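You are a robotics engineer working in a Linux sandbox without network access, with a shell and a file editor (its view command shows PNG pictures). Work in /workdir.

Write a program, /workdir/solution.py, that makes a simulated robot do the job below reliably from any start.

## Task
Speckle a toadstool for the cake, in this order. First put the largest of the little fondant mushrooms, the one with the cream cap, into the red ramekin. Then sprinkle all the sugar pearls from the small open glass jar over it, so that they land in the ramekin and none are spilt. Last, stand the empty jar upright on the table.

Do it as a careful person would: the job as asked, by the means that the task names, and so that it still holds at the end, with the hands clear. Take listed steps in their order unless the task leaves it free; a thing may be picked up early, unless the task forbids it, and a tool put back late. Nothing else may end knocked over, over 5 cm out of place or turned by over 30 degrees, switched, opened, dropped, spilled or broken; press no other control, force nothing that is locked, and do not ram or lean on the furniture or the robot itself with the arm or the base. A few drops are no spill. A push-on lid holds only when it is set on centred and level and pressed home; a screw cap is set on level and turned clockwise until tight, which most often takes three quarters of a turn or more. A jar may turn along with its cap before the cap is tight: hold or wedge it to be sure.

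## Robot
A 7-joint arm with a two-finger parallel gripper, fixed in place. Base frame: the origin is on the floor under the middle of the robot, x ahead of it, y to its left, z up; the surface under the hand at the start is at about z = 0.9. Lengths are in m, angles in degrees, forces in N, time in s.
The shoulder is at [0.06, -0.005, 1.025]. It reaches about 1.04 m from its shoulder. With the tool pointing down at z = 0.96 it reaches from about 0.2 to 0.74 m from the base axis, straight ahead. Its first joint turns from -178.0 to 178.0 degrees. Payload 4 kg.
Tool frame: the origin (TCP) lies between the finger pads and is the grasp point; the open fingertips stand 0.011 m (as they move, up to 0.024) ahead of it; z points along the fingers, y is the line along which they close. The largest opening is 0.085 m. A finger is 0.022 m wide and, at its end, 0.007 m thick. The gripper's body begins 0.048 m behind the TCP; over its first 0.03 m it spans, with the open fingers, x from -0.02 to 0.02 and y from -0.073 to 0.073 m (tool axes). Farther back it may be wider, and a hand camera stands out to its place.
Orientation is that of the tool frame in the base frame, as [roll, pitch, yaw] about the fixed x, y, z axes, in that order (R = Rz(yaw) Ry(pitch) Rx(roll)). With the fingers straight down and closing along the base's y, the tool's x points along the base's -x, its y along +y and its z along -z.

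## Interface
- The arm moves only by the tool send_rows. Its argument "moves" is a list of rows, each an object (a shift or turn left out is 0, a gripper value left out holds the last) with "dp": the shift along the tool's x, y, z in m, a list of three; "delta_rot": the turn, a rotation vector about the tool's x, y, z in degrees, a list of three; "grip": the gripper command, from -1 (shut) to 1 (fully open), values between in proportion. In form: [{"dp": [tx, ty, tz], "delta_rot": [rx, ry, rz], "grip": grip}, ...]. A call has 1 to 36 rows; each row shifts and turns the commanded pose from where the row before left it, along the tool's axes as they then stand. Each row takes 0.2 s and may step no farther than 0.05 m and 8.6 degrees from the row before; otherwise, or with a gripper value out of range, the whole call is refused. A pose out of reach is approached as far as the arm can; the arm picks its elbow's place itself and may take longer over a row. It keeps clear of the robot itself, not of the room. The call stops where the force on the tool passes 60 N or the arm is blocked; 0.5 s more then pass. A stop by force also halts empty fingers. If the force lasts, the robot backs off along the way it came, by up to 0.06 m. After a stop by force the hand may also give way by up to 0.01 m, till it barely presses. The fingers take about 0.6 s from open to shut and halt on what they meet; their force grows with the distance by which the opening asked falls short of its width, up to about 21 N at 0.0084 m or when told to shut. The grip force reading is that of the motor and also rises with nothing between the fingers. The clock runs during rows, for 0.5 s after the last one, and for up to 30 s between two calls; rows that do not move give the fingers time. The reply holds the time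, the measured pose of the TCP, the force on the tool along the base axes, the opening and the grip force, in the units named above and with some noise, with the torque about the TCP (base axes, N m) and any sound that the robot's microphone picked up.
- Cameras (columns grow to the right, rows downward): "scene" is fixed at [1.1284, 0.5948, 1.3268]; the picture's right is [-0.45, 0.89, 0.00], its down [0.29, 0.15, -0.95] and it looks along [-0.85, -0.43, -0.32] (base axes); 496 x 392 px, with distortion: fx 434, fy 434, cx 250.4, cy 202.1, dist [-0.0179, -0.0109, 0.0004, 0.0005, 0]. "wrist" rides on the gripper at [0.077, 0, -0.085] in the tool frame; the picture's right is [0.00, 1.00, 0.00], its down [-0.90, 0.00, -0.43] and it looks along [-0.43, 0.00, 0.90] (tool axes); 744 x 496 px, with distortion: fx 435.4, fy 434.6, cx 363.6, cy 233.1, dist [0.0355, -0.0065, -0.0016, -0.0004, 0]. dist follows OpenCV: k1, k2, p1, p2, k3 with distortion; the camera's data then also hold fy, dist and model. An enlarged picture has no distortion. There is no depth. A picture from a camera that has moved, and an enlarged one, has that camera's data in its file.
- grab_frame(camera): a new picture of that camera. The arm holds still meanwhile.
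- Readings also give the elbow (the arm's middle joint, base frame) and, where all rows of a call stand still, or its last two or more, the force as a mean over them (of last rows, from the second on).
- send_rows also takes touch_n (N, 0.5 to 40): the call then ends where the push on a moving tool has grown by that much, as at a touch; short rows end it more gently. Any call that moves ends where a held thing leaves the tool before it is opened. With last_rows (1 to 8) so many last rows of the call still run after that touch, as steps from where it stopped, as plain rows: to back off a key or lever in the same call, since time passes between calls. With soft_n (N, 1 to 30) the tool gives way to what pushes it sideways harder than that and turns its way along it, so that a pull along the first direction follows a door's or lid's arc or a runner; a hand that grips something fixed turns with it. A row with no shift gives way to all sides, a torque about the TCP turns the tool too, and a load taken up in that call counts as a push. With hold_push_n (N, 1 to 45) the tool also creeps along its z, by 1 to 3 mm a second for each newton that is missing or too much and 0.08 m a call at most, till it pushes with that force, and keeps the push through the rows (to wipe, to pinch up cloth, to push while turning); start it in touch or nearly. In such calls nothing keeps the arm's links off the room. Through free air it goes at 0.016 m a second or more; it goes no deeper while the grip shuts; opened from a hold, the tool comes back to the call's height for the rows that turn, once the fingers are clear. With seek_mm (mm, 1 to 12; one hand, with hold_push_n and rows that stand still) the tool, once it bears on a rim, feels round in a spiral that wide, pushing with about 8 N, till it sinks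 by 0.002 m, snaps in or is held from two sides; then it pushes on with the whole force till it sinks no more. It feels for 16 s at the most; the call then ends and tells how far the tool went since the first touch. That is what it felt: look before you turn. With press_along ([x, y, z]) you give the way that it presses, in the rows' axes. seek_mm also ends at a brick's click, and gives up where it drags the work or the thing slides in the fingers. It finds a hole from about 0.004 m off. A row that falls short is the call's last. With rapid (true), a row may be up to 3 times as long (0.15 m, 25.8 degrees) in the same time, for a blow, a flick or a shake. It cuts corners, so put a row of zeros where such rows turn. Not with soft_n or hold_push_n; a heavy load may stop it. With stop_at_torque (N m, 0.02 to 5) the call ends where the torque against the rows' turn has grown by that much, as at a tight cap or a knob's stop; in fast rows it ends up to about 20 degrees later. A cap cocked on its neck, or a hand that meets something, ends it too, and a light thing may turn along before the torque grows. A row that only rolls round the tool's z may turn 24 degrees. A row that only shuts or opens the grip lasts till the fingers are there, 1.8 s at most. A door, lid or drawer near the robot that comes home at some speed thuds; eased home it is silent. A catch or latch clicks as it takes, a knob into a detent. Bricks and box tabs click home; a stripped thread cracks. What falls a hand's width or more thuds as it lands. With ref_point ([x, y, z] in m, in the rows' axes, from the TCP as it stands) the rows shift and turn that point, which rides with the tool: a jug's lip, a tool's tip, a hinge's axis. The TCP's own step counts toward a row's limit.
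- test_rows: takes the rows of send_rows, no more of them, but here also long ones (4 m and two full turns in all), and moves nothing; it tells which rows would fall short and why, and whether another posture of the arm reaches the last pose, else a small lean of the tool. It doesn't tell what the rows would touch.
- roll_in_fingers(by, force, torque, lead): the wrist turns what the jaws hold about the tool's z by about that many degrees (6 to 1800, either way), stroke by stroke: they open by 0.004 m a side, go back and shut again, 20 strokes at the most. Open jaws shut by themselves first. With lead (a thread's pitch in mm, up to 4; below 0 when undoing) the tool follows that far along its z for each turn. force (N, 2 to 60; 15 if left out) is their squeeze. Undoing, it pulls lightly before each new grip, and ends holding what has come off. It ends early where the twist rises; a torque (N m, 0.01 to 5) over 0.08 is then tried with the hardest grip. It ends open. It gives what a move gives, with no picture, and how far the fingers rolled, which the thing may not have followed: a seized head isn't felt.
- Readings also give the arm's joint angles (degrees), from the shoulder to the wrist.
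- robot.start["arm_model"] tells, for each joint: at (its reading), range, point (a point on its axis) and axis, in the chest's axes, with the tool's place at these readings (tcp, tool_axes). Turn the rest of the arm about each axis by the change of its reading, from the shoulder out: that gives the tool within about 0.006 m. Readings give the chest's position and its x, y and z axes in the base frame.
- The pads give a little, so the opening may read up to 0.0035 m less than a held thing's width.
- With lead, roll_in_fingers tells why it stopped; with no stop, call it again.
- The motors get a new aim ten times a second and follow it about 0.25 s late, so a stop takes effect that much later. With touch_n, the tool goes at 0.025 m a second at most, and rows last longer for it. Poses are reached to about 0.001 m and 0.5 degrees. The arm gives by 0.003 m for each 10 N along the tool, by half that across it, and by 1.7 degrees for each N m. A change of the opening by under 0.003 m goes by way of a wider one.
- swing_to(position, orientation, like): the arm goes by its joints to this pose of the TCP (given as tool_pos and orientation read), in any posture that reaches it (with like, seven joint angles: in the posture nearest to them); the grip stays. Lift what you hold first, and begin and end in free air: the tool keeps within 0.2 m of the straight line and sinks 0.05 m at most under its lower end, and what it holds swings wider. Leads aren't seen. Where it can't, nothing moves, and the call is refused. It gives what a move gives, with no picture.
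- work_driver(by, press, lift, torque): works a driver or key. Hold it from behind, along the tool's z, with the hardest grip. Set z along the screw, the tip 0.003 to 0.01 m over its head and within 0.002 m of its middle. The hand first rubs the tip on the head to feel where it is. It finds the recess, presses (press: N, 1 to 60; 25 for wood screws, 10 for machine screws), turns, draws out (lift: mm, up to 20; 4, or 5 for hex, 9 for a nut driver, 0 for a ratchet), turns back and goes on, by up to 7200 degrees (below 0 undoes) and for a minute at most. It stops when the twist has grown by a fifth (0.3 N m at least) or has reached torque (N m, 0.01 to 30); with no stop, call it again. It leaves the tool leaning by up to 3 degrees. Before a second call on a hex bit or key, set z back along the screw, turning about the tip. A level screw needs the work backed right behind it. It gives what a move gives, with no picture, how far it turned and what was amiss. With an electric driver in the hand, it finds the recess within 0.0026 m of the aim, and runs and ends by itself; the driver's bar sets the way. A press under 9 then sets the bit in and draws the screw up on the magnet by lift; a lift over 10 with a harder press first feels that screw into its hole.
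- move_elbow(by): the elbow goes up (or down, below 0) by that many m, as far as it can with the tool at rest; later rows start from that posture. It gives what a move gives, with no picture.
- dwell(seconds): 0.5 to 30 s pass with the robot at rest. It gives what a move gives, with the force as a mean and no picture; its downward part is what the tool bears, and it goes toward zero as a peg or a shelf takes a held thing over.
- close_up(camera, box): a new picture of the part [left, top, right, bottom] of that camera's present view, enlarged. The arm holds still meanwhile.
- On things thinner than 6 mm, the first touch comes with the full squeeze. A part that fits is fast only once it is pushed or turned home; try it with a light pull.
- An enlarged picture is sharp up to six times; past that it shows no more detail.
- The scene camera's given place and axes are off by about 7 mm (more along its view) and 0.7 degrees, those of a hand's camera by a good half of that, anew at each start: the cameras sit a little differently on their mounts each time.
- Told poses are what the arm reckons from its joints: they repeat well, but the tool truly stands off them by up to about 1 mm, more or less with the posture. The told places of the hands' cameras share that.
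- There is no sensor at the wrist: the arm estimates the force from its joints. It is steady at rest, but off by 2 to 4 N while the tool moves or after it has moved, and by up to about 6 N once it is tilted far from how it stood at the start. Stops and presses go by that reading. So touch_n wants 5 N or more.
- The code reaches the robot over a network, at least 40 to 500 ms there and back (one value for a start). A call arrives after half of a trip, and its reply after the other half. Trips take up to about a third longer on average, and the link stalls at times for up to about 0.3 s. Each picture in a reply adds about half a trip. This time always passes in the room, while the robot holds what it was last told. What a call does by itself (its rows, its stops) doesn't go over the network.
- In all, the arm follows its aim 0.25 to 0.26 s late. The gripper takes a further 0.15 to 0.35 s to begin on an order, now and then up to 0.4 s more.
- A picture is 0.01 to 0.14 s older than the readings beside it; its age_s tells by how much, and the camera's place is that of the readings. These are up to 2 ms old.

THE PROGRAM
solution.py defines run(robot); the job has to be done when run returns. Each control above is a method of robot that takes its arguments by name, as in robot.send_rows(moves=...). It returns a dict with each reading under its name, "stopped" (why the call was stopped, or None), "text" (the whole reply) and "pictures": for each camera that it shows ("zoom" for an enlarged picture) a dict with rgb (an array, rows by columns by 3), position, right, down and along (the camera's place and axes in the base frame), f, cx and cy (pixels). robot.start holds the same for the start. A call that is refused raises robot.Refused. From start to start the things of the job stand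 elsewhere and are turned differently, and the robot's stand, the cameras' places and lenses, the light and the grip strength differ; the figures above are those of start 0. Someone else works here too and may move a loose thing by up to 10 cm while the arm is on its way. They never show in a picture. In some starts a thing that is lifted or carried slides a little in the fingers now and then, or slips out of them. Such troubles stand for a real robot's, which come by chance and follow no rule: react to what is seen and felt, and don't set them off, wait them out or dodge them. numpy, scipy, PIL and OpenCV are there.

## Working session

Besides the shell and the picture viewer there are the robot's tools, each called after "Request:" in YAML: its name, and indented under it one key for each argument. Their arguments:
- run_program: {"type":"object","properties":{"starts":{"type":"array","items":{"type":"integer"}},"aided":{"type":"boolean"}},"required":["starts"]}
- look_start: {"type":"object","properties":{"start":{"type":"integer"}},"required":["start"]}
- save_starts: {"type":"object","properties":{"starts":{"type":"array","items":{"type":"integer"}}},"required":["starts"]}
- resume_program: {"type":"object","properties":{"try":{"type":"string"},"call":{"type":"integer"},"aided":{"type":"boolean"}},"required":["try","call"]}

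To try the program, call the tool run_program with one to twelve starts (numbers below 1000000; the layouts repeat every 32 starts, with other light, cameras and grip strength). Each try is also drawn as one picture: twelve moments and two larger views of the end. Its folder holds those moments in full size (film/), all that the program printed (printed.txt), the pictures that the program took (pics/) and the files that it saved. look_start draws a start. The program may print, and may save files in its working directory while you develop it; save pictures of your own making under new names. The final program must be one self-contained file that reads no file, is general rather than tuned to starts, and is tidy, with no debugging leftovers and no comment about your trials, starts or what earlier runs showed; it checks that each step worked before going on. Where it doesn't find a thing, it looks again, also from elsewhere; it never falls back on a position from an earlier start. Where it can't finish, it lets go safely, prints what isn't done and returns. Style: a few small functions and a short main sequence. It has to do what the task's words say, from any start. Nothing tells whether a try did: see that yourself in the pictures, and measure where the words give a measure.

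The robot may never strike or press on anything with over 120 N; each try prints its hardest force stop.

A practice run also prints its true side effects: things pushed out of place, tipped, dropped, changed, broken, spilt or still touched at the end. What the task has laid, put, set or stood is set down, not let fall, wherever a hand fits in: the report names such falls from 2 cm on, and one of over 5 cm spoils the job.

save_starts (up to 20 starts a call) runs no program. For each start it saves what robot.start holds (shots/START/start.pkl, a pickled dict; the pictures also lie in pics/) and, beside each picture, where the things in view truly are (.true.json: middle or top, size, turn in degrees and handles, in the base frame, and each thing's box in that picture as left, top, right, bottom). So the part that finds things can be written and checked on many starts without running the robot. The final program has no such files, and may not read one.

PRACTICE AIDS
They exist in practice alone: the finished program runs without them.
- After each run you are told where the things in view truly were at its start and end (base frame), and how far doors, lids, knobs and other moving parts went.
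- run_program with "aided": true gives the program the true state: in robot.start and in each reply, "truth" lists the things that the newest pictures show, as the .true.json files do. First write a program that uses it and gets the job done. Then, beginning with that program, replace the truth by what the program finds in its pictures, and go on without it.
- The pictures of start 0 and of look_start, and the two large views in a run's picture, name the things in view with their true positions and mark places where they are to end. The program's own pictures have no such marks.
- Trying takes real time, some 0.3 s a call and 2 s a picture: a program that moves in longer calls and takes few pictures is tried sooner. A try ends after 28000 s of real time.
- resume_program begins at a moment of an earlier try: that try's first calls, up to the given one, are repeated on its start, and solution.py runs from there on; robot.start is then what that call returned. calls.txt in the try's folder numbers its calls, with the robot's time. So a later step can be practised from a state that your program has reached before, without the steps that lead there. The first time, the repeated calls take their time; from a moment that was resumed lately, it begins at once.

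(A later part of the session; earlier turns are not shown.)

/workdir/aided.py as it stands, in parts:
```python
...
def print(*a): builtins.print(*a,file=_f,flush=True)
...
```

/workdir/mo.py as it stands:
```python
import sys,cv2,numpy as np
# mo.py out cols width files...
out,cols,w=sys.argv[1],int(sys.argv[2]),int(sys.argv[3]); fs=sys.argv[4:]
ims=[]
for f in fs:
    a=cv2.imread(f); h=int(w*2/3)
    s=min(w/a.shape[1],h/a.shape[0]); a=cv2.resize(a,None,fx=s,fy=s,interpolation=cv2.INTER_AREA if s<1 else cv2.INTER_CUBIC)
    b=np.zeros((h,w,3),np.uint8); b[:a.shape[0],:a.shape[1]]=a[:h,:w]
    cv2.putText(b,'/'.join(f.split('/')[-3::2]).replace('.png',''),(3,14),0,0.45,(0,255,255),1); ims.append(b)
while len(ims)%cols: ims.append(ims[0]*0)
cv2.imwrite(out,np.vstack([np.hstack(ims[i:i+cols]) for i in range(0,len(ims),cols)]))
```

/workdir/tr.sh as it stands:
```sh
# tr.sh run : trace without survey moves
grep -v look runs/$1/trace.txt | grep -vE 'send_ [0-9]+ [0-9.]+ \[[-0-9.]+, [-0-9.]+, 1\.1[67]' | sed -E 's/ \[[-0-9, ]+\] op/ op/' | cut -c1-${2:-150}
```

```bash
cd /workdir; sed -n 26,32p runs/013_start22/calls.txt; cat > solution.py <<'E'
import numpy as np, cv2
def run(robot):
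    def show(r,tag): print(tag,r['t'],r['tool_pos'],r['opening'],r['grip_force'],r['ft_force'],r['stopped'],[(t['centre'],t['yaw'],t['tilt']) for t in r.get('truth',[]) if t['name']=='fondant mushroom' and t['size'][0]>0.033])
    def snap(n):
        r=robot.close_up(camera='wrist',box=[250,200,490,420]); cv2.imwrite(f'z{n}.png',r['pictures']['zoom']['rgb'][...,::-1])
    snap(0)
    r=robot.send_rows(moves=[{'grip':2*0.0077/0.085-1}]); show(r,'grip'); print(r['text'])
    snap(1)
    r=robot.dwell(seconds=1.0); show(r,'dwell')
    for i in range(5):
        r=robot.send_rows(moves=[{'dp':[0,0,-0.003]}]); show(r,'up')
        if i in(0,3): snap(2+i//3)
E
```

```text
26 42.2 s grab_frame
27 43.8 s send_rows
28 45.0 s send_rows
29 46.7 s send_rows
30 47.9 s send_rows
31 49.7 s send_rows
32 50.9 s send_rows
```

Request:
resume_program:
  try: "013_start22"
  call: 29
  aided: true

```text
start 22: the program ran to its end; ended at 55 s after 11 calls; force stops 0; side effects: fondant mushroom is still touched; picture: runs/014_start22/film.png
truly, at the start (base frame, m): fondant mushroom middle [0.506, 0.098, 0.913], turned -150.0 degrees; ramekin middle [0.669, 0.424, 0.923], turned -8.0 degrees; open jar of sugar pearls middle [0.27, 0.089, 0.942], turned -53.0 degrees; work table top [0.509, 0.467, 0.9], turned 135.0 degrees; ganache lump middle [0.347, 0.196, 0.921], turned -173.0 degrees; chocolatey teaspoon middle [0.395, 0.185, 0.924], turned 119.0 degrees; paint plate middle [0.341, 0.265, 0.91], turned 135.0 degrees; fine paintbrush middle [0.49, 0.049, 0.904], turned -170.0 degrees; white chocolate chunk middle [0.181, 0.179, 0.906], turned 147.0 degrees; fondant mushroom middle [0.545, 0.085, 0.907], turned 155.0 degrees; fondant mushroom middle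 [0.56, 0.118, 0.908], turned -39.0 degrees; white chocolate button middle [0.556, 0.141, 0.904], turned 135.0 degrees; phone side button middle [0.466, -0.067, 0.905], slid to -0.0 (shut 0.0, open 0.001); white chocolate button middle [0.571, 0.138, 0.904], turned 135.0 degrees; blue plunger middle [0.607, 0.078, 0.931], slid to -0.0 (shut 0.0, open 0.005); white chocolate button middle [0.581, 0.167, 0.904], turned 135.0 degrees
truly, at the end (base frame, m): fondant mushroom middle [0.508, 0.096, 0.924], turned -150.0 degrees; ramekin middle [0.669, 0.424, 0.923], turned -8.0 degrees; open jar of sugar pearls middle [0.27, 0.089, 0.942], turned -53.0 degrees; fine paintbrush middle [0.49, 0.049, 0.904], turned -170.0 degrees; fondant mushroom middle [0.545, 0.085, 0.907], turned 155.0 degrees; fondant mushroom middle [0.56, 0.118, 0.908], turned -39.0 degrees; white chocolate button middle [0.556, 0.141, 0.904], turned 135.0 degrees; white chocolate button middle [0.571, 0.138, 0.904], turned 135.0 degrees; white chocolate button middle [0.588, 0.137, 0.904], turned 135.0 degrees; white chocolate button middle [0.599, 0.105, 0.904], turned 135.0 degrees; blue plunger middle [0.607, 0.078, 0.931], slid to -0.0 (shut 0.0, open 0.005); fondant mushroom middle [0.592, 0.025, 0.91], turned -21.0 degrees; flower plunger mould middle [0.607, 0.078, 0.913], turned 135.0 degrees; white chocolate button middle [0.602, 0.126, 0.904], turned 135.0 degrees; white chocolate button middle [0.581, 0.167, 0.904], turned 135.0 degrees; chocolatey teaspoon middle [0.395, 0.185, 0.924], turned 119.0 degrees
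truly, parts that move: phone side button slides from 0 (shut) to 1 (open) mm: -0 at the start, -0 to -0 on the way, -0 at the end; blue plunger slides from 0 (shut) to 5 (open) mm: -0 at the start, -0 to -0 on the way, -0 at the end
grip 48.0 [0.4963, 0.0896, 0.9269] 0.0083 19.5 [-0.4, 0.5, 0.1] None [([0.508, 0.096, 0.913], -150.0, 9)]
t: 48.0
tool_pos: [0.4963, 0.0896, 0.9269]
orientation: [179.7, -0.1, 27.1]
ft_force: [-0.4, 0.5, 0.1]
mean force: [-0.23, 0.57, 0.06]
moment: [-0.04, -0.12, 0.05]
opening: 0.0083
grip_force: 19.5
joint angles: [22.3, 25.4, 15.2, 97.7, -7.4, 57.7, 22.6]
elbow: [0.2311, 0.0641, 1.4039]
joints allow a turn about the tool's z of: [250.0, -220.0]
chest position: [0.0, -0.0, 1.0247]
chest axes: [[1.0, 0.0, 0.0], [0.0, 1.0, 0.0], [0.0, 0.0, 1.0]]
dwell 49.6 [0.4963, 0.0896, 0.9269] 0.0083 18.8 [-0.3, 0.5, 0.0] None [([0.508, 0.096, 0.913], -150.0, 9)]
up 51.5 [0.4964, 0.0897, 0.9301] 0.0094 1.8 [-0.3, -0.3, -0.8] stopped in row 1: the held thing left the tool; the commanded pose is now the measured one [([0.508, 0.096, 0.913], -149.0, 7)]
up 52.4 [0.496, 0.0896, 0.9334] 0.0083 19.0 [-0.4, -0.1, -1.1] None [([0.508, 0.096, 0.916], -150.0, 7)]
up 53.1 [0.4961, 0.0894, 0.936] 0.0083 19.4 [0.7, -0.2, -0.9] None [([0.508, 0.096, 0.919], -150.0, 7)]
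up 53.9 [0.4956, 0.0898, 0.9395] 0.0083 19.3 [-0.1, 0.3, -0.8] None [([0.507, 0.096, 0.922], -150.0, 7)]
up 54.8 [0.4961, 0.0895, 0.9416] 0.0083 19.5 [-0.2, -0.4, -0.3] None [([0.508, 0.096, 0.924], -150.0, 7)]
```

```bash
cd /workdir; python mo.py v/a.png 2 600 runs/014_start22/z{0,1,2,3}.png && echo ok
```

```text
ok
```

View /workdir/v/a.png

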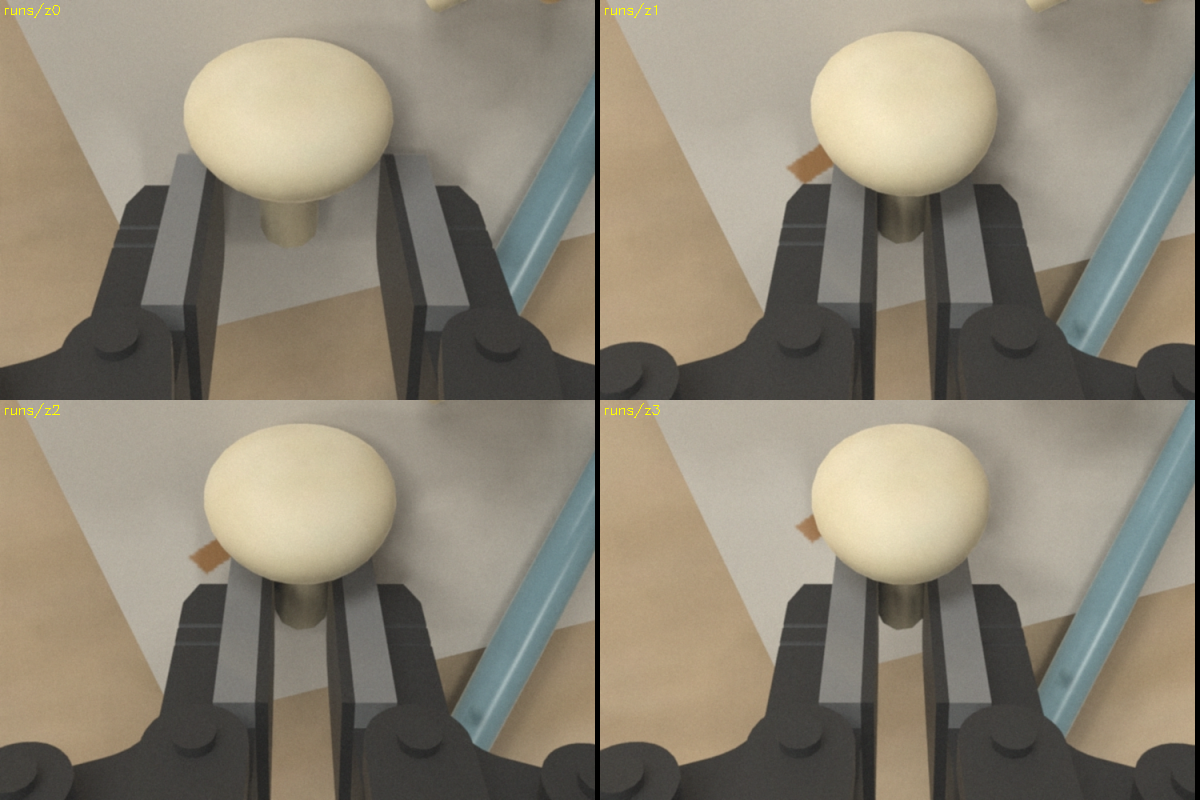

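```bash
cd /workdir; grep -h -m1 'op 0.05[0-9]' runs/01[23]_start*/trace.txt | sed -E 's/.*op/op/'; cat > solution.py <<'E'
import numpy as np, cv2
def run(robot):
    g=lambda w:2*w/0.085-1
    def show(r,tag): print(tag,r['t'],r['tool_pos'][2],r['opening'],r['grip_force'],(r['stopped'] or '')[:50],[(t['centre'],t['yaw'],t['tilt']) for t in r.get('truth',[]) if t['name']=='fondant mushroom' and t['size'][0]>0.033])
    for w in (0.009,0.0085,0.007,0.0065,0.006,0.005):
        r=robot.send_rows(moves=[{'grip':g(w)}]); show(r,f'ask {w}')
        r=robot.dwell(seconds=0.5); show(r,'   dwell')
        r=robot.send_rows(moves=[{'grip':g(0.02)}])
E
```

```text
op 0.058 38.7 [0.2, -1.7, -0.9] 
op 0.0575 20.3 [0.3, 3.2, -1.1] 
op 0.0581 21.0 [-2.5, -2.4, -0.7] 
op 0.0596 25.6 [0.9, -1.0, 2.7] 
op 0.0571 23.3 [-3.9, -1.5, 0.6] 
op 0.0569 34.2 [0.4, -2.0, -1.4] 
op 0.0583 23.1 [0.5, -3.4, -1.1] 
op 0.0569 28.3 [-0.7, 0.7, -0.7] 
op 0.058 26.3 [-1.0, -0.5, -2.2] 
```

Request:
resume_program:
  try: "013_start22"
  call: 29
  aided: true

```text
start 22: the program ran to its end; ended at 67 s after 18 calls; force stops 0; side effects: fondant mushroom broken; picture: runs/015_start22/film.png
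truly, at the start (base frame, m): fondant mushroom middle [0.506, 0.098, 0.913], turned -150.0 degrees; ramekin middle [0.669, 0.424, 0.923], turned -8.0 degrees; open jar of sugar pearls middle [0.27, 0.089, 0.942], turned -53.0 degrees; work table top [0.509, 0.467, 0.9], turned 135.0 degrees; ganache lump middle [0.347, 0.196, 0.921], turned -173.0 degrees; chocolatey teaspoon middle [0.395, 0.185, 0.924], turned 119.0 degrees; paint plate middle [0.341, 0.265, 0.91], turned 135.0 degrees; fine paintbrush middle [0.49, 0.049, 0.904], turned -170.0 degrees; white chocolate chunk middle [0.181, 0.179, 0.906], turned 147.0 degrees; fondant mushroom middle [0.545, 0.085, 0.907], turned 155.0 degrees; fondant mushroom middle [0.56, 0.118, 0.908], turned -39.0 degrees; white chocolate button middle [0.556, 0.141, 0.904], turned 135.0 degrees; phone side button middle [0.466, -0.067, 0.905], slid to -0.0 (shut 0.0, open 0.001); white chocolate button middle [0.571, 0.138, 0.904], turned 135.0 degrees; blue plunger middle [0.607, 0.078, 0.931], slid to -0.0 (shut 0.0, open 0.005); white chocolate button middle [0.581, 0.167, 0.904], turned 135.0 degrees
truly, at the end (base frame, m): fondant mushroom middle [0.508, 0.096, 0.913], turned -151.0 degrees; ramekin middle [0.669, 0.424, 0.923], turned -8.0 degrees; open jar of sugar pearls middle [0.27, 0.089, 0.942], turned -53.0 degrees; fine paintbrush middle [0.49, 0.049, 0.904], turned -170.0 degrees; fondant mushroom middle [0.545, 0.085, 0.907], turned 155.0 degrees; fondant mushroom middle [0.56, 0.118, 0.908], turned -39.0 degrees; white chocolate button middle [0.556, 0.141, 0.904], turned 135.0 degrees; white chocolate button middle [0.571, 0.138, 0.904], turned 135.0 degrees; white chocolate button middle [0.588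, 0.137, 0.904], turned 135.0 degrees; white chocolate button middle [0.599, 0.105, 0.904], turned 135.0 degrees; blue plunger middle [0.607, 0.078, 0.931], slid to -0.0 (shut 0.0, open 0.005); fondant mushroom middle [0.592, 0.025, 0.91], turned -21.0 degrees; flower plunger mould middle [0.607, 0.078, 0.913], turned 135.0 degrees; white chocolate button middle [0.602, 0.126, 0.904], turned 135.0 degrees; white chocolate button middle [0.581, 0.167, 0.904], turned 135.0 degrees; chocolatey teaspoon middle [0.395, 0.185, 0.924], turned 119.0 degrees
truly, parts that move: phone side button slides from 0 (shut) to 1 (open) mm: -0 at the start, -0 to -0 on the way, -0 at the end; blue plunger slides from 0 (shut) to 5 (open) mm: -0 at the start, -0 to -0 on the way, -0 at the end
ask 0.009 47.9 0.9269 0.0097 0.1  [([0.508, 0.096, 0.913], -150.0, 8)]
   dwell 48.9 0.9269 0.0097 0.1  [([0.508, 0.096, 0.913], -150.0, 8)]
ask 0.0085 51.2 0.9269 0.0094 3.9  [([0.508, 0.096, 0.913], -150.0, 8)]
   dwell 52.3 0.9269 0.0094 3.8  [([0.508, 0.096, 0.913], -150.0, 8)]
ask 0.007 54.6 0.9269 0.0083 17.9  [([0.508, 0.096, 0.913], -150.0, 8)]
   dwell 55.6 0.9269 0.0083 17.3  [([0.508, 0.096, 0.913], -150.0, 8)]
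ask 0.0065 58.1 0.9269 0.0086 9.3  [([0.508, 0.096, 0.913], -150.0, 8)]
   dwell 59.2 0.9269 0.0086 9.6  [([0.508, 0.096, 0.913], -150.0, 8)]
ask 0.006 61.7 0.9269 0.0083 19.5  [([0.508, 0.096, 0.913], -150.0, 8)]
   dwell 62.8 0.9269 0.0079 20.0  [([0.508, 0.096, 0.913], -150.0, 8)]
ask 0.005 64.9 0.9269 0.0079 23.6  [([0.508, 0.096, 0.913], -150.0, 8)]
   dwell 65.9 0.9269 0.0076 23.2  [([0.508, 0.096, 0.913], -150.0, 8)]
```

```bash
cd /workdir; sh tr.sh 013_start10 165 | sed -n 14,75p
```

```text
     TRUE M [0.506, -0.04, 0.913] -150.0 6
31 send_ 6 46.2 [0.4952, -0.0465, 1.0072] op 0.0092 3.1 [0.3, 1.2, 0.6] 
     TRUE M [0.506, -0.041, 0.993] -151.0 6
32 send_ 13 49.4 [0.5128, 0.3309, 1.0217] op 0.0092 3.5 [-0.7, 0.5, 0.2] 
     TRUE M [0.522, 0.337, 1.012] -142.0 10
     TRUE J [0.534, 0.159, 0.929] 167.0 88
     TRUE M [0.521, 0.337, 1.012] -142.0 10
  > locate the ramekin n1 score 0.67 [0.521  0.3405 0.9   ] yaw 0 err [0.  3.5]
34 send_ 9 52.0 [0.5116, 0.3303, 0.9398] op 0.0092 3.4 [1.1, -1.0, -0.2] 
     TRUE M [0.52, 0.336, 0.93] -142.0 10
35 send_ 1 53.4 [0.5117, 0.3302, 0.9393] op 0.02 0.0 [1.2, -0.3, -0.8] 
     TRUE M [0.521, 0.336, 0.921] -142.0 8
36 send_ 5 54.9 [0.5114, 0.3302, 1.0246] op 0.02 0.0 [0.6, -0.1, -0.8] 
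  > locate the mushroom n1 score 0.47 [0.5205 0.3395 0.908 ] yaw 36 err [-0.5  3.5]
38 send_ 1 57.0 [0.5114, 0.3304, 1.0248] op 0.0851 0.1 [0.4, -0.2, -0.2] 
39 send_ 5 58.5 [0.5116, 0.33, 1.1492] op 0.0851 0.1 [0.8, -0.5, -0.5] 
40 swing 0 62.5 [0.2026, 0.1423, 1.176] op 0.0851 0.0 [1.2, -0.1, 0.2] 
  > locate the ramekin n19 score 0.72 [0.5225 0.34   0.9   ] yaw 0 err [1.5 3. ]
  > locate the jar of pearls n19 score 0.65 [0.531  0.1425 0.9   ] yaw 0 err [ -3.  -16.5]
78 swing 0 109.2 [0.5465, 0.0223, 1.0921] op 0.0851 0.1 [3.3, 0.4, -1.0] 
79 send_ 1 110.0 [0.5473, 0.0228, 1.0923] op 0.0851 0.0 [1.9, -0.1, 0.1] 
  > locate the jar of pearls n1 score 0.63 [0.533 0.149 0.9  ] yaw 0 err [ -1. -10.]
81 send_ 1 110.9 [0.5496, 0.0281, 1.092] op 0.0851 0.0 [1.4, 0.0, 1.6] 
  > locate the jar of pearls n1 score 0.64 [0.5325 0.1485 0.9   ] yaw 0 err [ -1.5 -10.5]
83 send_ 4 112.5 [0.5423, 0.0762, 0.984] op 0.0851 0.0 [1.6, -0.9, 0.2] 
  > locate the jar of pearls n1 score 0.63 [0.5315 0.147  0.9   ] yaw 0 err [ -2.5 -12. ]
85 send_ 6 114.4 [0.5312, 0.1471, 0.9419] op 0.0851 0.1 [1.4, -0.1, -0.7] 
86 send_ 1 116.1 [0.5317, 0.1468, 0.9432] op 0.0596 25.6 [0.9, -1.0, 2.7] 
     TRUE J [0.53, 0.167, 0.929] 179.0 89
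  > route 17 17 20 35 45 45 45 45 45 45 30 17 17 17 17 17 17 17 17 24 26
88 send_ 2 117.3 [0.5313, 0.1473, 0.9587] op 0.0589 23.3 [2.5, -1.0, -2.4] 
     TRUE J [0.529, 0.168, 0.944] -179.0 89
  > sits_well True ncc 0.84 shift [ 0.   0.9 -1. ] true rel 21 -15 tilt 89
90 send_ 5 119.2 [0.569, 0.1387, 0.9885] op 0.0589 23.5 [1.5, -0.8, -2.1] 
     TRUE J [0.569, 0.16, 0.973] 175.0 88
     TRUE J [0.569, 0.16, 0.974] 175.0 88
  > sits_well True ncc 0.81 shift [-0.3  0.9 -1. ] true rel 21 -15 tilt 88
  > locate the ramekin n1 score 0.48 [0.523  0.3445 0.9   ] yaw 0 err [2.  7.5]
92 send_ 4 120.8 [0.6044, 0.1746, 0.9876] op 0.0589 23.3 [0.7, -1.3, -1.4] 
     TRUE J [0.605, 0.196, 0.972] 173.0 89
     TRUE J [0.605, 0.196, 0.973] 173.0 89
  > sits_well True ncc 0.81 shift [-0.3  0.9 -1. ] true rel 21 -15 tilt 89
  > locate the ramekin n1 score 0.52 [0.522  0.3435 0.9   ] yaw 0 err [1.  6.5]
94 send_ 6 122.8 [0.6172, 0.2103, 0.9613] op 0.0589 24.1 [1.6, -0.1, -2.3] 
     TRUE J [0.618, 0.232, 0.946] 172.0 89
  > sits_well True ncc 0.81 shift [-0.3  0.9 -1. ] true rel 22 -15 tilt 88
  > locate the ramekin n1 score 0.54 [0.522 0.342 0.9  ] yaw 0 err [1. 5.]
96 send_ 4 124.3 [0.6159, 0.2465, 0.9601] op 0.0589 23.6 [0.1, -0.1, -1.6] 
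     TRUE J [0.616, 0.268, 0.945] 174.0 89
  > sits_well True ncc 0.80 shift [-0.3  0.9 -1. ] true rel 21 -15 tilt 89
  > locate the ramekin n1 score 0.57 [0.5215 0.3415 0.9   ] yaw 0 err [0.5 4.5]
98 send_ 4 126.0 [0.6006, 0.2837, 0.9708] op 0.0589 23.4 [0.9, -2.5, -2.8] 
     TRUE J [0.599, 0.305, 0.956] 178.0 88
  > sits_well True ncc 0.77 shift [0.  0.6 0. ] true rel 21 -15 tilt 88
  > locate the ramekin n1 score 0.41 [0.5215 0.3415 0.9   ] yaw 0 err [0.5 4.5]
  > way_back 7 to [0.617 0.229 0.918]
100 send_ 17 130.2 [0.5788, 0.2977, 0.9881] op 0.0589 23.3 [0.2, 1.5, 0.3] 
     TRUE M [0.503, 0.333, 0.921] -151.0 8
     TRUE K [0.504, 0.334, 0.923] -170.0 0
     TRUE J [0.583, 0.3, 0.963] -114.0 146
  > locate the ramekin n1 score 0.38 [0.5035 0.336  0.9   ] yaw 0 err [-0.5  2. ]
102 send_ 13 133.5 [0.6007, 0.2847, 0.9624] op 0.0584 23.0 [0.5, 1.7, -1.8] 
```

View /workdir/runs/013_start10/film.png

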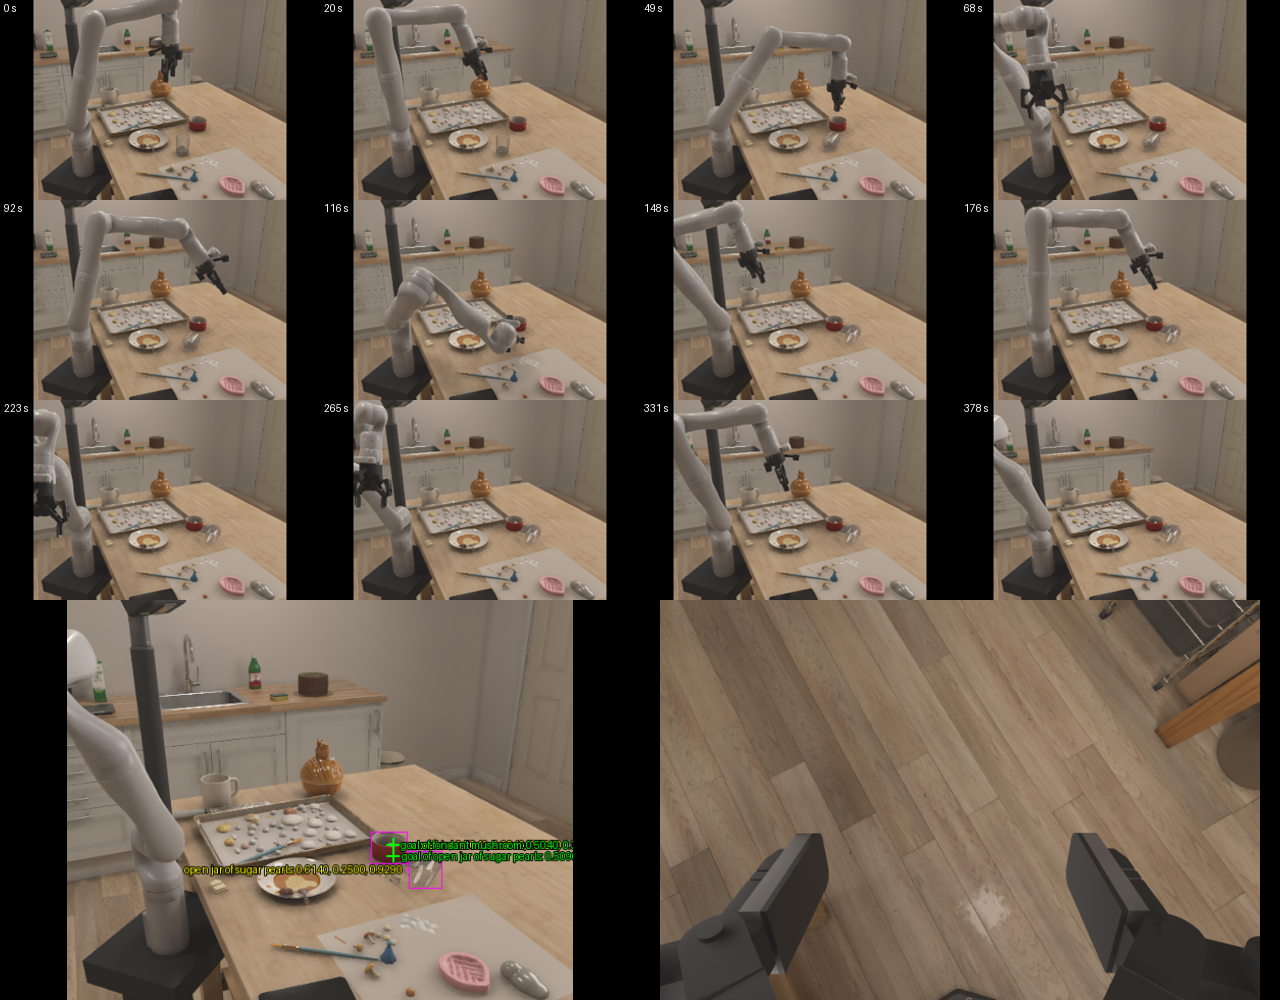

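```bash
cd /workdir; cat > solution.py <<'E'
import numpy as np, cv2
def run(robot):
    g=lambda w:2*w/0.085-1
    def show(r,tag): print(tag,r['t'],r['opening'],r['grip_force'],(r['stopped'] or '')[:50],[(t['centre'],t['tilt']) for t in r.get('truth',[]) if t['name']=='fondant mushroom' and t['size'][0]>0.033])
    for w in (0.0096,0.0093,0.009,0.0087,0.0087,0.0084,0.0084):
        r=robot.send_rows(moves=[{'grip':g(w)}]); show(r,f'ask {w}')
    for i in range(2):
        r=robot.send_rows(moves=[{'dp':[0,0,-0.005]}]*3); show(r,'up')
    r=robot.send_rows(moves=[{'dp':[0,0.03,0]}]*2+[{'dp':[0,-0.03,0]}]*2); show(r,'side')
    r=robot.send_rows(moves=[{'dp':[0,0,0.01]}]*3); show(r,'down')
    robot.send_rows(moves=[{'grip':g(0.02)}])
    for w in (0.0087,0.0084,0.0081):
        r=robot.send_rows(moves=[{'grip':g(w)}]); show(r,f'from wide {w}')
        robot.send_rows(moves=[{'grip':g(0.02)}])
E
```

```text
(no output)
```

Request:
resume_program:
  try: "013_start22"
  call: 29
  aided: true

```text
start 22: the program ran to its end; ended at 66 s after 18 calls; force stops 0; side effects: none; picture: runs/016_start22/film.png
truly, at the start (base frame, m): fondant mushroom middle [0.506, 0.098, 0.913], turned -150.0 degrees; ramekin middle [0.669, 0.424, 0.923], turned -8.0 degrees; open jar of sugar pearls middle [0.27, 0.089, 0.942], turned -53.0 degrees; work table top [0.509, 0.467, 0.9], turned 135.0 degrees; ganache lump middle [0.347, 0.196, 0.921], turned -173.0 degrees; chocolatey teaspoon middle [0.395, 0.185, 0.924], turned 119.0 degrees; paint plate middle [0.341, 0.265, 0.91], turned 135.0 degrees; fine paintbrush middle [0.49, 0.049, 0.904], turned -170.0 degrees; white chocolate chunk middle [0.181, 0.179, 0.906], turned 147.0 degrees; fondant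 mushroom middle [0.545, 0.085, 0.907], turned 155.0 degrees; fondant mushroom middle [0.56, 0.118, 0.908], turned -39.0 degrees; white chocolate button middle [0.556, 0.141, 0.904], turned 135.0 degrees; phone side button middle [0.466, -0.067, 0.905], slid to -0.0 (shut 0.0, open 0.001); white chocolate button middle [0.571, 0.138, 0.904], turned 135.0 degrees; blue plunger middle [0.607, 0.078, 0.931], slid to -0.0 (shut 0.0, open 0.005); white chocolate button middle [0.581, 0.167, 0.904], turned 135.0 degrees
truly, at the end (base frame, m): fondant mushroom middle [0.508, 0.096, 0.913], turned -151.0 degrees; ramekin middle [0.669, 0.424, 0.923], turned -8.0 degrees; open jar of sugar pearls middle [0.27, 0.089, 0.942], turned -53.0 degrees; fine paintbrush middle [0.49, 0.049, 0.904], turned -170.0 degrees; fondant mushroom middle [0.545, 0.085, 0.907], turned 155.0 degrees; fondant mushroom middle [0.56, 0.118, 0.908], turned -39.0 degrees; white chocolate button middle [0.556, 0.141, 0.904], turned 135.0 degrees; white chocolate button middle [0.571, 0.138, 0.904], turned 135.0 degrees; white chocolate button middle [0.588, 0.137, 0.904], turned 135.0 degrees; white chocolate button middle [0.599, 0.105, 0.904], turned 135.0 degrees; blue plunger middle [0.607, 0.078, 0.931], slid to -0.0 (shut 0.0, open 0.005); fondant mushroom middle [0.592, 0.025, 0.91], turned -21.0 degrees; flower plunger mould middle [0.607, 0.078, 0.913], turned 135.0 degrees; white chocolate button middle [0.602, 0.126, 0.904], turned 135.0 degrees; white chocolate button middle [0.581, 0.167, 0.904], turned 135.0 degrees; chocolatey teaspoon middle [0.395, 0.185, 0.924], turned 119.0 degrees
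truly, parts that move: phone side button slides from 0 (shut) to 1 (open) mm: -0 at the start, -0 to -0 on the way, -0 at the end; blue plunger slides from 0 (shut) to 5 (open) mm: -0 at the start, -0 to -0 on the way, -0 at the end
ask 0.0096 47.9 0.0097 0.1  [([0.508, 0.096, 0.913], 8)]
ask 0.0093 48.6 0.0097 0.1  [([0.508, 0.096, 0.913], 8)]
ask 0.009 49.4 0.0097 0.0  [([0.508, 0.096, 0.913], 8)]
ask 0.0087 50.1 0.0097 0.0  [([0.508, 0.096, 0.913], 8)]
ask 0.0087 50.9 0.0097 0.1  [([0.508, 0.096, 0.913], 8)]
ask 0.0084 51.6 0.0097 0.1  [([0.508, 0.096, 0.913], 8)]
ask 0.0084 52.4 0.0097 0.0  [([0.508, 0.096, 0.913], 8)]
up 53.6 0.0097 0.1  [([0.508, 0.096, 0.913], 8)]
up 54.7 0.0097 0.0  [([0.508, 0.096, 0.913], 8)]
side 56.1 0.0097 0.1  [([0.508, 0.096, 0.913], 8)]
down 57.2 0.0097 0.0  [([0.508, 0.096, 0.913], 8)]
from wide 0.0087 59.5 0.0086 15.7  [([0.508, 0.096, 0.913], 8)]
from wide 0.0084 61.9 0.0094 3.2  [([0.508, 0.096, 0.913], 8)]
from wide 0.0081 64.4 0.0083 17.5  [([0.508, 0.096, 0.913], 8)]
```

Request:
resume_program:
  try: "013_start5"
  call: 29
  aided: true

```text
start 5: the program ran to its end; ended at 78 s after 18 calls; force stops 0; side effects: none; picture: runs/017_start5/film.png
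truly, at the start (base frame, m): fondant mushroom middle [0.506, -0.044, 0.913], turned -150.0 degrees; ramekin middle [0.605, 0.324, 0.923], turned -135.0 degrees; open jar of sugar pearls middle [0.32, -0.069, 0.942], turned 93.0 degrees; work table top [0.509, 0.325, 0.9], turned 135.0 degrees; fine paintbrush middle [0.49, -0.092, 0.904], turned -170.0 degrees; ganache lump middle [0.347, 0.054, 0.921], turned -173.0 degrees; phone side button middle [0.466, -0.209, 0.905], slid to -0.0 (shut 0.0, open 0.001); chocolatey teaspoon middle [0.395, 0.044, 0.924], turned 119.0 degrees; phone middle [0.511, -0.225, 0.905], turned 128.0 degrees; fondant mushroom middle [0.545, -0.057, 0.907], turned 155.0 degrees; fondant mushroom middle [0.56, -0.024, 0.908], turned -39.0 degrees; blue plunger middle [0.607, -0.064, 0.931], slid to -0.0 (shut 0.0, open 0.005); fondant mushroom middle [0.592, -0.116, 0.91], turned -21.0 degrees; white chocolate button middle [0.556, 0.0, 0.904], turned 135.0 degrees; white chocolate chunk middle [0.181, 0.038, 0.906], turned 147.0 degrees; paint plate middle [0.341, 0.124, 0.91], turned 135.0 degrees
truly, at the end (base frame, m): fondant mushroom middle [0.506, -0.043, 0.913], turned -151.0 degrees; ramekin middle [0.605, 0.324, 0.923], turned -135.0 degrees; open jar of sugar pearls middle [0.32, -0.069, 0.942], turned 93.0 degrees; work table top [0.509, 0.325, 0.9], turned 135.0 degrees; fine paintbrush middle [0.49, -0.092, 0.904], turned -170.0 degrees; fondant mushroom middle [0.545, -0.057, 0.907], turned 155.0 degrees; fondant mushroom middle [0.56, -0.024, 0.908], turned -39.0 degrees; white chocolate button middle [0.556, 0.0, 0.904], turned 135.0 degrees; white chocolate button middle [0.571, -0.003, 0.904], turned 135.0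 degrees; white chocolate button middle [0.588, -0.005, 0.904], turned 135.0 degrees; white chocolate button middle [0.599, -0.036, 0.904], turned 135.0 degrees; blue plunger middle [0.607, -0.064, 0.931], slid to -0.0 (shut 0.0, open 0.005); flower plunger mould middle [0.607, -0.064, 0.913], turned 135.0 degrees; fondant mushroom middle [0.592, -0.116, 0.91], turned -21.0 degrees; white chocolate button middle [0.602, -0.015, 0.904], turned 135.0 degrees; white chocolate button middle [0.581, 0.026, 0.904], turned 135.0 degrees
truly, parts that move: phone side button slides from 0 (shut) to 1 (open) mm: -0 at the start, -0 to -0 on the way, -0 at the end; blue plunger slides from 0 (shut) to 5 (open) mm: -0 at the start, -0 to -0 on the way, -0 at the end
ask 0.0096 54.2 0.01 0.0  [([0.506, -0.043, 0.913], 7)]
ask 0.0093 55.2 0.01 0.1  [([0.506, -0.043, 0.913], 7)]
ask 0.009 57.1 0.0096 0.0  [([0.506, -0.043, 0.913], 8)]
ask 0.0087 58.1 0.0096 0.1  [([0.506, -0.043, 0.913], 8)]
ask 0.0087 59.0 0.0096 0.0  [([0.506, -0.043, 0.913], 8)]
ask 0.0084 61.1 0.0088 0.7 stopped in row 1: the held thing left the tool; th [([0.506, -0.043, 0.913], 8)]
ask 0.0084 62.1 0.0088 0.9  [([0.506, -0.043, 0.913], 8)]
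up 63.5 0.0088 0.7  [([0.506, -0.042, 0.929], 8)]
up 64.9 0.0088 1.0  [([0.506, -0.043, 0.943], 8)]
side 66.6 0.0088 0.5  [([0.506, -0.042, 0.943], 8)]
down 68.0 0.0088 1.2  [([0.506, -0.043, 0.913], 7)]
from wide 0.0087 71.0 0.0096 0.2  [([0.506, -0.043, 0.913], 8)]
from wide 0.0084 73.6 0.0088 0.1  [([0.506, -0.043, 0.913], 8)]
from wide 0.0081 76.2 0.0088 1.1  [([0.506, -0.043, 0.913], 8)]
```

Request:
resume_program:
  try: "012_start3"
  call: 29
  aided: true

```text
start 3: the program ran to its end; ended at 81 s after 18 calls; force stops 0; side effects: none; picture: runs/018_start3/film.png
truly, at the start (base frame, m): fondant mushroom middle [0.506, 0.027, 0.913], turned -150.0 degrees; ramekin middle [0.697, 0.389, 0.923], turned -40.0 degrees; open jar of sugar pearls middle [0.269, 0.033, 0.942], turned -151.0 degrees; work table top [0.509, 0.396, 0.9], turned 135.0 degrees; wide paintbrush middle [0.214, 0.283, 0.909], turned 63.0 degrees; unpainted meringue drop middle [0.241, 0.305, 0.909], turned 146.0 degrees; unpainted meringue drop middle [0.224, 0.263, 0.91], turned 131.0 degrees; unpainted meringue drop middle [0.19, 0.304, 0.912], turned 143.0 degrees; unpainted meringue drop middle [0.222, 0.348, 0.909], turned 147.0 degrees; meringue stem middle [0.206, 0.356, 0.906], turned 139.0 degrees; unpainted meringue mushroom cap middle [0.297, 0.37, 0.91], turned 137.0 degrees; pink painted meringue drop middle [0.146, 0.304, 0.912], turned 131.0 degrees; unpainted meringue drop middle [0.153, 0.333, 0.91], turned 137.0 degrees; meringue stem middle [0.138, 0.276, 0.909], turned 141.0 degrees; unpainted meringue drop middle [0.243, 0.394, 0.908], turned 129.0 degrees; unpainted meringue drop middle [0.209, 0.404, 0.912], turned 123.0 degrees
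truly, at the end (base frame, m): fondant mushroom middle [0.506, 0.027, 0.913], turned -151.0 degrees; ramekin middle [0.697, 0.389, 0.923], turned -40.0 degrees; open jar of sugar pearls middle [0.269, 0.033, 0.942], turned -151.0 degrees; work table top [0.509, 0.396, 0.9], turned 135.0 degrees; fine paintbrush middle [0.49, -0.022, 0.904], turned -170.0 degrees; fondant mushroom middle [0.545, 0.014, 0.907], turned 155.0 degrees; fondant mushroom middle [0.56, 0.047, 0.908], turned -39.0 degrees; white chocolate button middle [0.556, 0.071, 0.904], turned 135.0 degrees; white chocolate button middle [0.571, 0.068, 0.904], turned 135.0 degrees; white chocolate button middle [0.588, 0.066, 0.904], turned 135.0 degrees; white chocolate button middle [0.599, 0.034, 0.904], turned 135.0 degrees; blue plunger middle [0.607, 0.007, 0.931], slid to -0.0 (shut 0.0, open 0.005); fondant mushroom middle [0.592, -0.045, 0.91], turned -21.0 degrees; flower plunger mould middle [0.607, 0.007, 0.913], turned 135.0 degrees; white chocolate button middle [0.602, 0.055, 0.904], turned 135.0 degrees; white chocolate button middle [0.581, 0.096, 0.904], turned 135.0 degrees
truly, parts that move: blue plunger slides from 0 (shut) to 5 (open) mm: -0 at the start, -0 to -0 on the way, -0 at the end
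ask 0.0096 57.0 0.0096 1.2  [([0.506, 0.027, 0.913], 7)]
ask 0.0093 58.1 0.0096 0.9  [([0.506, 0.027, 0.913], 7)]
ask 0.009 59.2 0.0096 0.9  [([0.506, 0.027, 0.913], 7)]
ask 0.0087 60.2 0.0096 0.8  [([0.506, 0.027, 0.913], 7)]
ask 0.0087 61.4 0.0096 1.4  [([0.506, 0.027, 0.913], 7)]
ask 0.0084 62.6 0.0096 0.9  [([0.506, 0.027, 0.913], 7)]
ask 0.0084 63.6 0.0096 1.1  [([0.506, 0.027, 0.913], 7)]
up 65.2 0.0096 0.8  [([0.506, 0.027, 0.928], 7)]
up 66.8 0.0096 1.3  [([0.507, 0.027, 0.943], 7)]
side 68.4 0.0096 1.2  [([0.506, 0.027, 0.944], 7)]
down 69.9 0.0096 0.3  [([0.506, 0.027, 0.913], 7)]
from wide 0.0087 72.9 0.0093 1.5  [([0.506, 0.027, 0.913], 8)]
from wide 0.0084 75.9 0.0093 2.4  [([0.506, 0.027, 0.913], 7)]
from wide 0.0081 79.0 0.0081 19.3  [([0.506, 0.027, 0.913], 8)]
```

```bash
cd /workdir; cat > solution.py <<'E'
import numpy as np, cv2
def run(robot):
    g=lambda w:2*w/0.085-1
    def f(r): return f"{r['opening']*1000:.1f}/{r['grip_force']}{'!' if r['stopped'] else ''}"
    out={'A':[],'B':[],'C':[]}
    for i in range(6):
        robot.send_rows(moves=[{'grip':g(0.018)}])
        t=robot.send_rows(moves=[{'grip':g(0.0125)}]); r=robot.send_rows(moves=[{'grip':g(0.008)}]); out['A'].append(f(t)+'>'+f(r))
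        t=robot.send_rows(moves=[{'grip':g(0.018)}])
        r=robot.send_rows(moves=[{'grip':g(w),'dp':[0,0,0.00002*(-1)**k]} for k,w in enumerate(np.arange(0.014,0.0079,-0.0005))]+[{}]*2); out['B'].append(f(r)+f"({r['t']-t['t']:.1f})")
    for k in out: print(k,*out[k])
E
```

```text
(no output)
```

Request:
resume_program:
  try: "013_start22"
  call: 29

```text
start 22: the program ran to its end; ended at 106 s after 30 calls; force stops 0; side effects: none; picture: runs/019_start22/film.png
truly, at the start (base frame, m): fondant mushroom middle [0.506, 0.098, 0.913], turned -150.0 degrees; ramekin middle [0.669, 0.424, 0.923], turned -8.0 degrees; open jar of sugar pearls middle [0.27, 0.089, 0.942], turned -53.0 degrees; work table top [0.509, 0.467, 0.9], turned 135.0 degrees; ganache lump middle [0.347, 0.196, 0.921], turned -173.0 degrees; chocolatey teaspoon middle [0.395, 0.185, 0.924], turned 119.0 degrees; paint plate middle [0.341, 0.265, 0.91], turned 135.0 degrees; fine paintbrush middle [0.49, 0.049, 0.904], turned -170.0 degrees; white chocolate chunk middle [0.181, 0.179, 0.906], turned 147.0 degrees; fondant mushroom middle [0.545, 0.085, 0.907], turned 155.0 degrees; fondant mushroom middle [0.56, 0.118, 0.908], turned -39.0 degrees; white chocolate button middle [0.556, 0.141, 0.904], turned 135.0 degrees; phone side button middle [0.466, -0.067, 0.905], slid to -0.0 (shut 0.0, open 0.001); white chocolate button middle [0.571, 0.138, 0.904], turned 135.0 degrees; blue plunger middle [0.607, 0.078, 0.931], slid to -0.0 (shut 0.0, open 0.005); white chocolate button middle [0.581, 0.167, 0.904], turned 135.0 degrees
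truly, at the end (base frame, m): fondant mushroom middle [0.508, 0.096, 0.913], turned -151.0 degrees; ramekin middle [0.669, 0.424, 0.923], turned -8.0 degrees; open jar of sugar pearls middle [0.27, 0.089, 0.942], turned -53.0 degrees; fine paintbrush middle [0.49, 0.049, 0.904], turned -170.0 degrees; fondant mushroom middle [0.545, 0.085, 0.907], turned 155.0 degrees; fondant mushroom middle [0.56, 0.118, 0.908], turned -39.0 degrees; white chocolate button middle [0.556, 0.141, 0.904], turned 135.0 degrees; white chocolate button middle [0.571, 0.138, 0.904], turned 135.0 degrees; white chocolate button middle [0.588, 0.137, 0.904], turned 135.0 degrees; white chocolate button middle [0.599, 0.105, 0.904], turned 135.0 degrees; blue plunger middle [0.607, 0.078, 0.931], slid to -0.0 (shut 0.0, open 0.005); fondant mushroom middle [0.592, 0.025, 0.91], turned -21.0 degrees; flower plunger mould middle [0.607, 0.078, 0.913], turned 135.0 degrees; white chocolate button middle [0.602, 0.126, 0.904], turned 135.0 degrees; white chocolate button middle [0.581, 0.167, 0.904], turned 135.0 degrees; chocolatey teaspoon middle [0.395, 0.185, 0.924], turned 119.0 degrees
truly, parts that move: phone side button slides from 0 (shut) to 1 (open) mm: -0 at the start, -0 to -0 on the way, -0 at the end; blue plunger slides from 0 (shut) to 5 (open) mm: -0 at the start, -0 to -0 on the way, -0 at the end
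A 13.0/0.1>9.4/3.5 13.0/0.0>9.4/2.1 13.0/0.0>9.4/2.7 12.2/0.0>8.6/3.8 13.0/0.1>8.6/2.9 13.0/0.1>8.6/3.5
B 8.3/17.4(4.6) 9.4/3.3(5.1) 8.6/4.3(4.6) 17.3/2.3!(5.5) 9.7/0.1(4.5) 9.7/0.1(4.7)
C
```

```bash
cd /workdir; cat > solution.py <<'E'
import numpy as np, cv2
def run(robot):
    g=lambda w:2*w/0.085-1
    def f(r): return f"{r['opening']*1000:.1f}/{r['grip_force']}{'!' if r['stopped'] else ''}"
    out=[]
    for i in range(14):
        t=robot.send_rows(moves=[{'grip':g(0.0125)}]); r=robot.send_rows(moves=[{'grip':g(0.008)}]); out.append(f"{t['opening']*1000:.1f}>"+f(r))
        robot.send_rows(moves=[{'grip':g(0.02+0.0003*i)}])
    print(*out)
E
```

```text
(no output)
```

Request:
resume_program:
  try: "013_start22"
  call: 29

```text
start 22: the program ran to its end; ended at 101 s after 42 calls; force stops 0; side effects: none; picture: runs/020_start22/film.png
truly, at the start (base frame, m): fondant mushroom middle [0.506, 0.098, 0.913], turned -150.0 degrees; ramekin middle [0.669, 0.424, 0.923], turned -8.0 degrees; open jar of sugar pearls middle [0.27, 0.089, 0.942], turned -53.0 degrees; work table top [0.509, 0.467, 0.9], turned 135.0 degrees; ganache lump middle [0.347, 0.196, 0.921], turned -173.0 degrees; chocolatey teaspoon middle [0.395, 0.185, 0.924], turned 119.0 degrees; paint plate middle [0.341, 0.265, 0.91], turned 135.0 degrees; fine paintbrush middle [0.49, 0.049, 0.904], turned -170.0 degrees; white chocolate chunk middle [0.181, 0.179, 0.906], turned 147.0 degrees; fondant mushroom middle [0.545, 0.085, 0.907], turned 155.0 degrees; fondant mushroom middle [0.56, 0.118, 0.908], turned -39.0 degrees; white chocolate button middle [0.556, 0.141, 0.904], turned 135.0 degrees; phone side button middle [0.466, -0.067, 0.905], slid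 to -0.0 (shut 0.0, open 0.001); white chocolate button middle [0.571, 0.138, 0.904], turned 135.0 degrees; blue plunger middle [0.607, 0.078, 0.931], slid to -0.0 (shut 0.0, open 0.005); white chocolate button middle [0.581, 0.167, 0.904], turned 135.0 degrees
truly, at the end (base frame, m): fondant mushroom middle [0.507, 0.096, 0.913], turned -151.0 degrees; ramekin middle [0.669, 0.424, 0.923], turned -8.0 degrees; open jar of sugar pearls middle [0.27, 0.089, 0.942], turned -53.0 degrees; fine paintbrush middle [0.49, 0.049, 0.904], turned -170.0 degrees; fondant mushroom middle [0.545, 0.085, 0.907], turned 155.0 degrees; fondant mushroom middle [0.56, 0.118, 0.908], turned -39.0 degrees; white chocolate button middle [0.556, 0.141, 0.904], turned 135.0 degrees; white chocolate button middle [0.571, 0.138, 0.904], turned 135.0 degrees; white chocolate button middle [0.588, 0.137, 0.904], turned 135.0 degrees; white chocolate button middle [0.599, 0.105, 0.904], turned 135.0 degrees; blue plunger middle [0.607, 0.078, 0.931], slid to -0.0 (shut 0.0, open 0.005); fondant mushroom middle [0.592, 0.025, 0.91], turned -21.0 degrees; flower plunger mould middle [0.607, 0.078, 0.913], turned 135.0 degrees; white chocolate button middle [0.602, 0.126, 0.904], turned 135.0 degrees; white chocolate button middle [0.581, 0.167, 0.904], turned 135.0 degrees; chocolatey teaspoon middle [0.395, 0.185, 0.924], turned 119.0 degrees
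truly, parts that move: phone side button slides from 0 (shut) to 1 (open) mm: -0 at the start, -0 to -0 on the way, -0 at the end; blue plunger slides from 0 (shut) to 5 (open) mm: -0 at the start, -0 to -0 on the way, -0 at the end
13.0>9.4/3.9 13.0>9.4/3.1 13.0>8.3/17.5 13.0>8.6/3.8 13.0>8.6/3.4 13.0>8.6/3.4 13.0>8.6/3.2 13.0>8.6/3.5 13.0>9.4/3.3 13.0>9.4/3.2 13.0>9.4/3.4 13.0>9.4/3.6 13.0>9.4/3.7 13.0>9.4/3.5
```

Request:
resume_program:
  try: "012_start3"
  call: 29

```text
start 3: the program ran to its end; ended at 121 s after 42 calls; force stops 0; side effects: none; picture: runs/021_start3/film.png
truly, at the start (base frame, m): fondant mushroom middle [0.506, 0.027, 0.913], turned -150.0 degrees; ramekin middle [0.697, 0.389, 0.923], turned -40.0 degrees; open jar of sugar pearls middle [0.269, 0.033, 0.942], turned -151.0 degrees; work table top [0.509, 0.396, 0.9], turned 135.0 degrees; wide paintbrush middle [0.214, 0.283, 0.909], turned 63.0 degrees; unpainted meringue drop middle [0.241, 0.305, 0.909], turned 146.0 degrees; unpainted meringue drop middle [0.224, 0.263, 0.91], turned 131.0 degrees; unpainted meringue drop middle [0.19, 0.304, 0.912], turned 143.0 degrees; unpainted meringue drop middle [0.222, 0.348, 0.909], turned 147.0 degrees; meringue stem middle [0.206, 0.356, 0.906], turned 139.0 degrees; unpainted meringue mushroom cap middle [0.297, 0.37, 0.91], turned 137.0 degrees; pink painted meringue drop middle [0.146, 0.304, 0.912], turned 131.0 degrees; unpainted meringue drop middle [0.153, 0.333, 0.91], turned 137.0 degrees; meringue stem middle [0.138, 0.276, 0.909], turned 141.0 degrees; unpainted meringue drop middle [0.243, 0.394, 0.908], turned 129.0 degrees; unpainted meringue drop middle [0.209, 0.404, 0.912], turned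 123.0 degrees
truly, at the end (base frame, m): fondant mushroom middle [0.507, 0.028, 0.913], turned -149.0 degrees; ramekin middle [0.697, 0.389, 0.923], turned -40.0 degrees; open jar of sugar pearls middle [0.269, 0.033, 0.942], turned -151.0 degrees; work table top [0.509, 0.396, 0.9], turned 135.0 degrees; fine paintbrush middle [0.49, -0.022, 0.904], turned -170.0 degrees; fondant mushroom middle [0.545, 0.014, 0.907], turned 155.0 degrees; fondant mushroom middle [0.56, 0.047, 0.908], turned -39.0 degrees; white chocolate button middle [0.556, 0.071, 0.904], turned 135.0 degrees; white chocolate button middle [0.571, 0.068, 0.904], turned 135.0 degrees; white chocolate button middle [0.588, 0.066, 0.904], turned 135.0 degrees; white chocolate button middle [0.599, 0.034, 0.904], turned 135.0 degrees; blue plunger middle [0.607, 0.007, 0.931], slid to -0.0 (shut 0.0, open 0.005); fondant mushroom middle [0.592, -0.045, 0.91], turned -21.0 degrees; flower plunger mould middle [0.607, 0.007, 0.913], turned 135.0 degrees; white chocolate button middle [0.602, 0.055, 0.904], turned 135.0 degrees; white chocolate button middle [0.581, 0.096, 0.904], turned 135.0 degrees
truly, parts that move: blue plunger slides from 0 (shut) to 5 (open) mm: -0 at the start, -0 to -0 on the way, -0 at the end
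12.5>9.3/5.0 12.8>9.3/4.8 12.8>9.3/4.0 12.8>9.3/4.0 12.8>9.3/4.0 12.8>9.3/4.0 12.8>9.3/4.2 12.8>9.3/3.6 12.8>9.3/3.7 12.8>9.3/4.0 12.8>9.3/3.7 12.8>9.3/3.9 12.8>9.3/3.8 12.8>9.3/3.9
```

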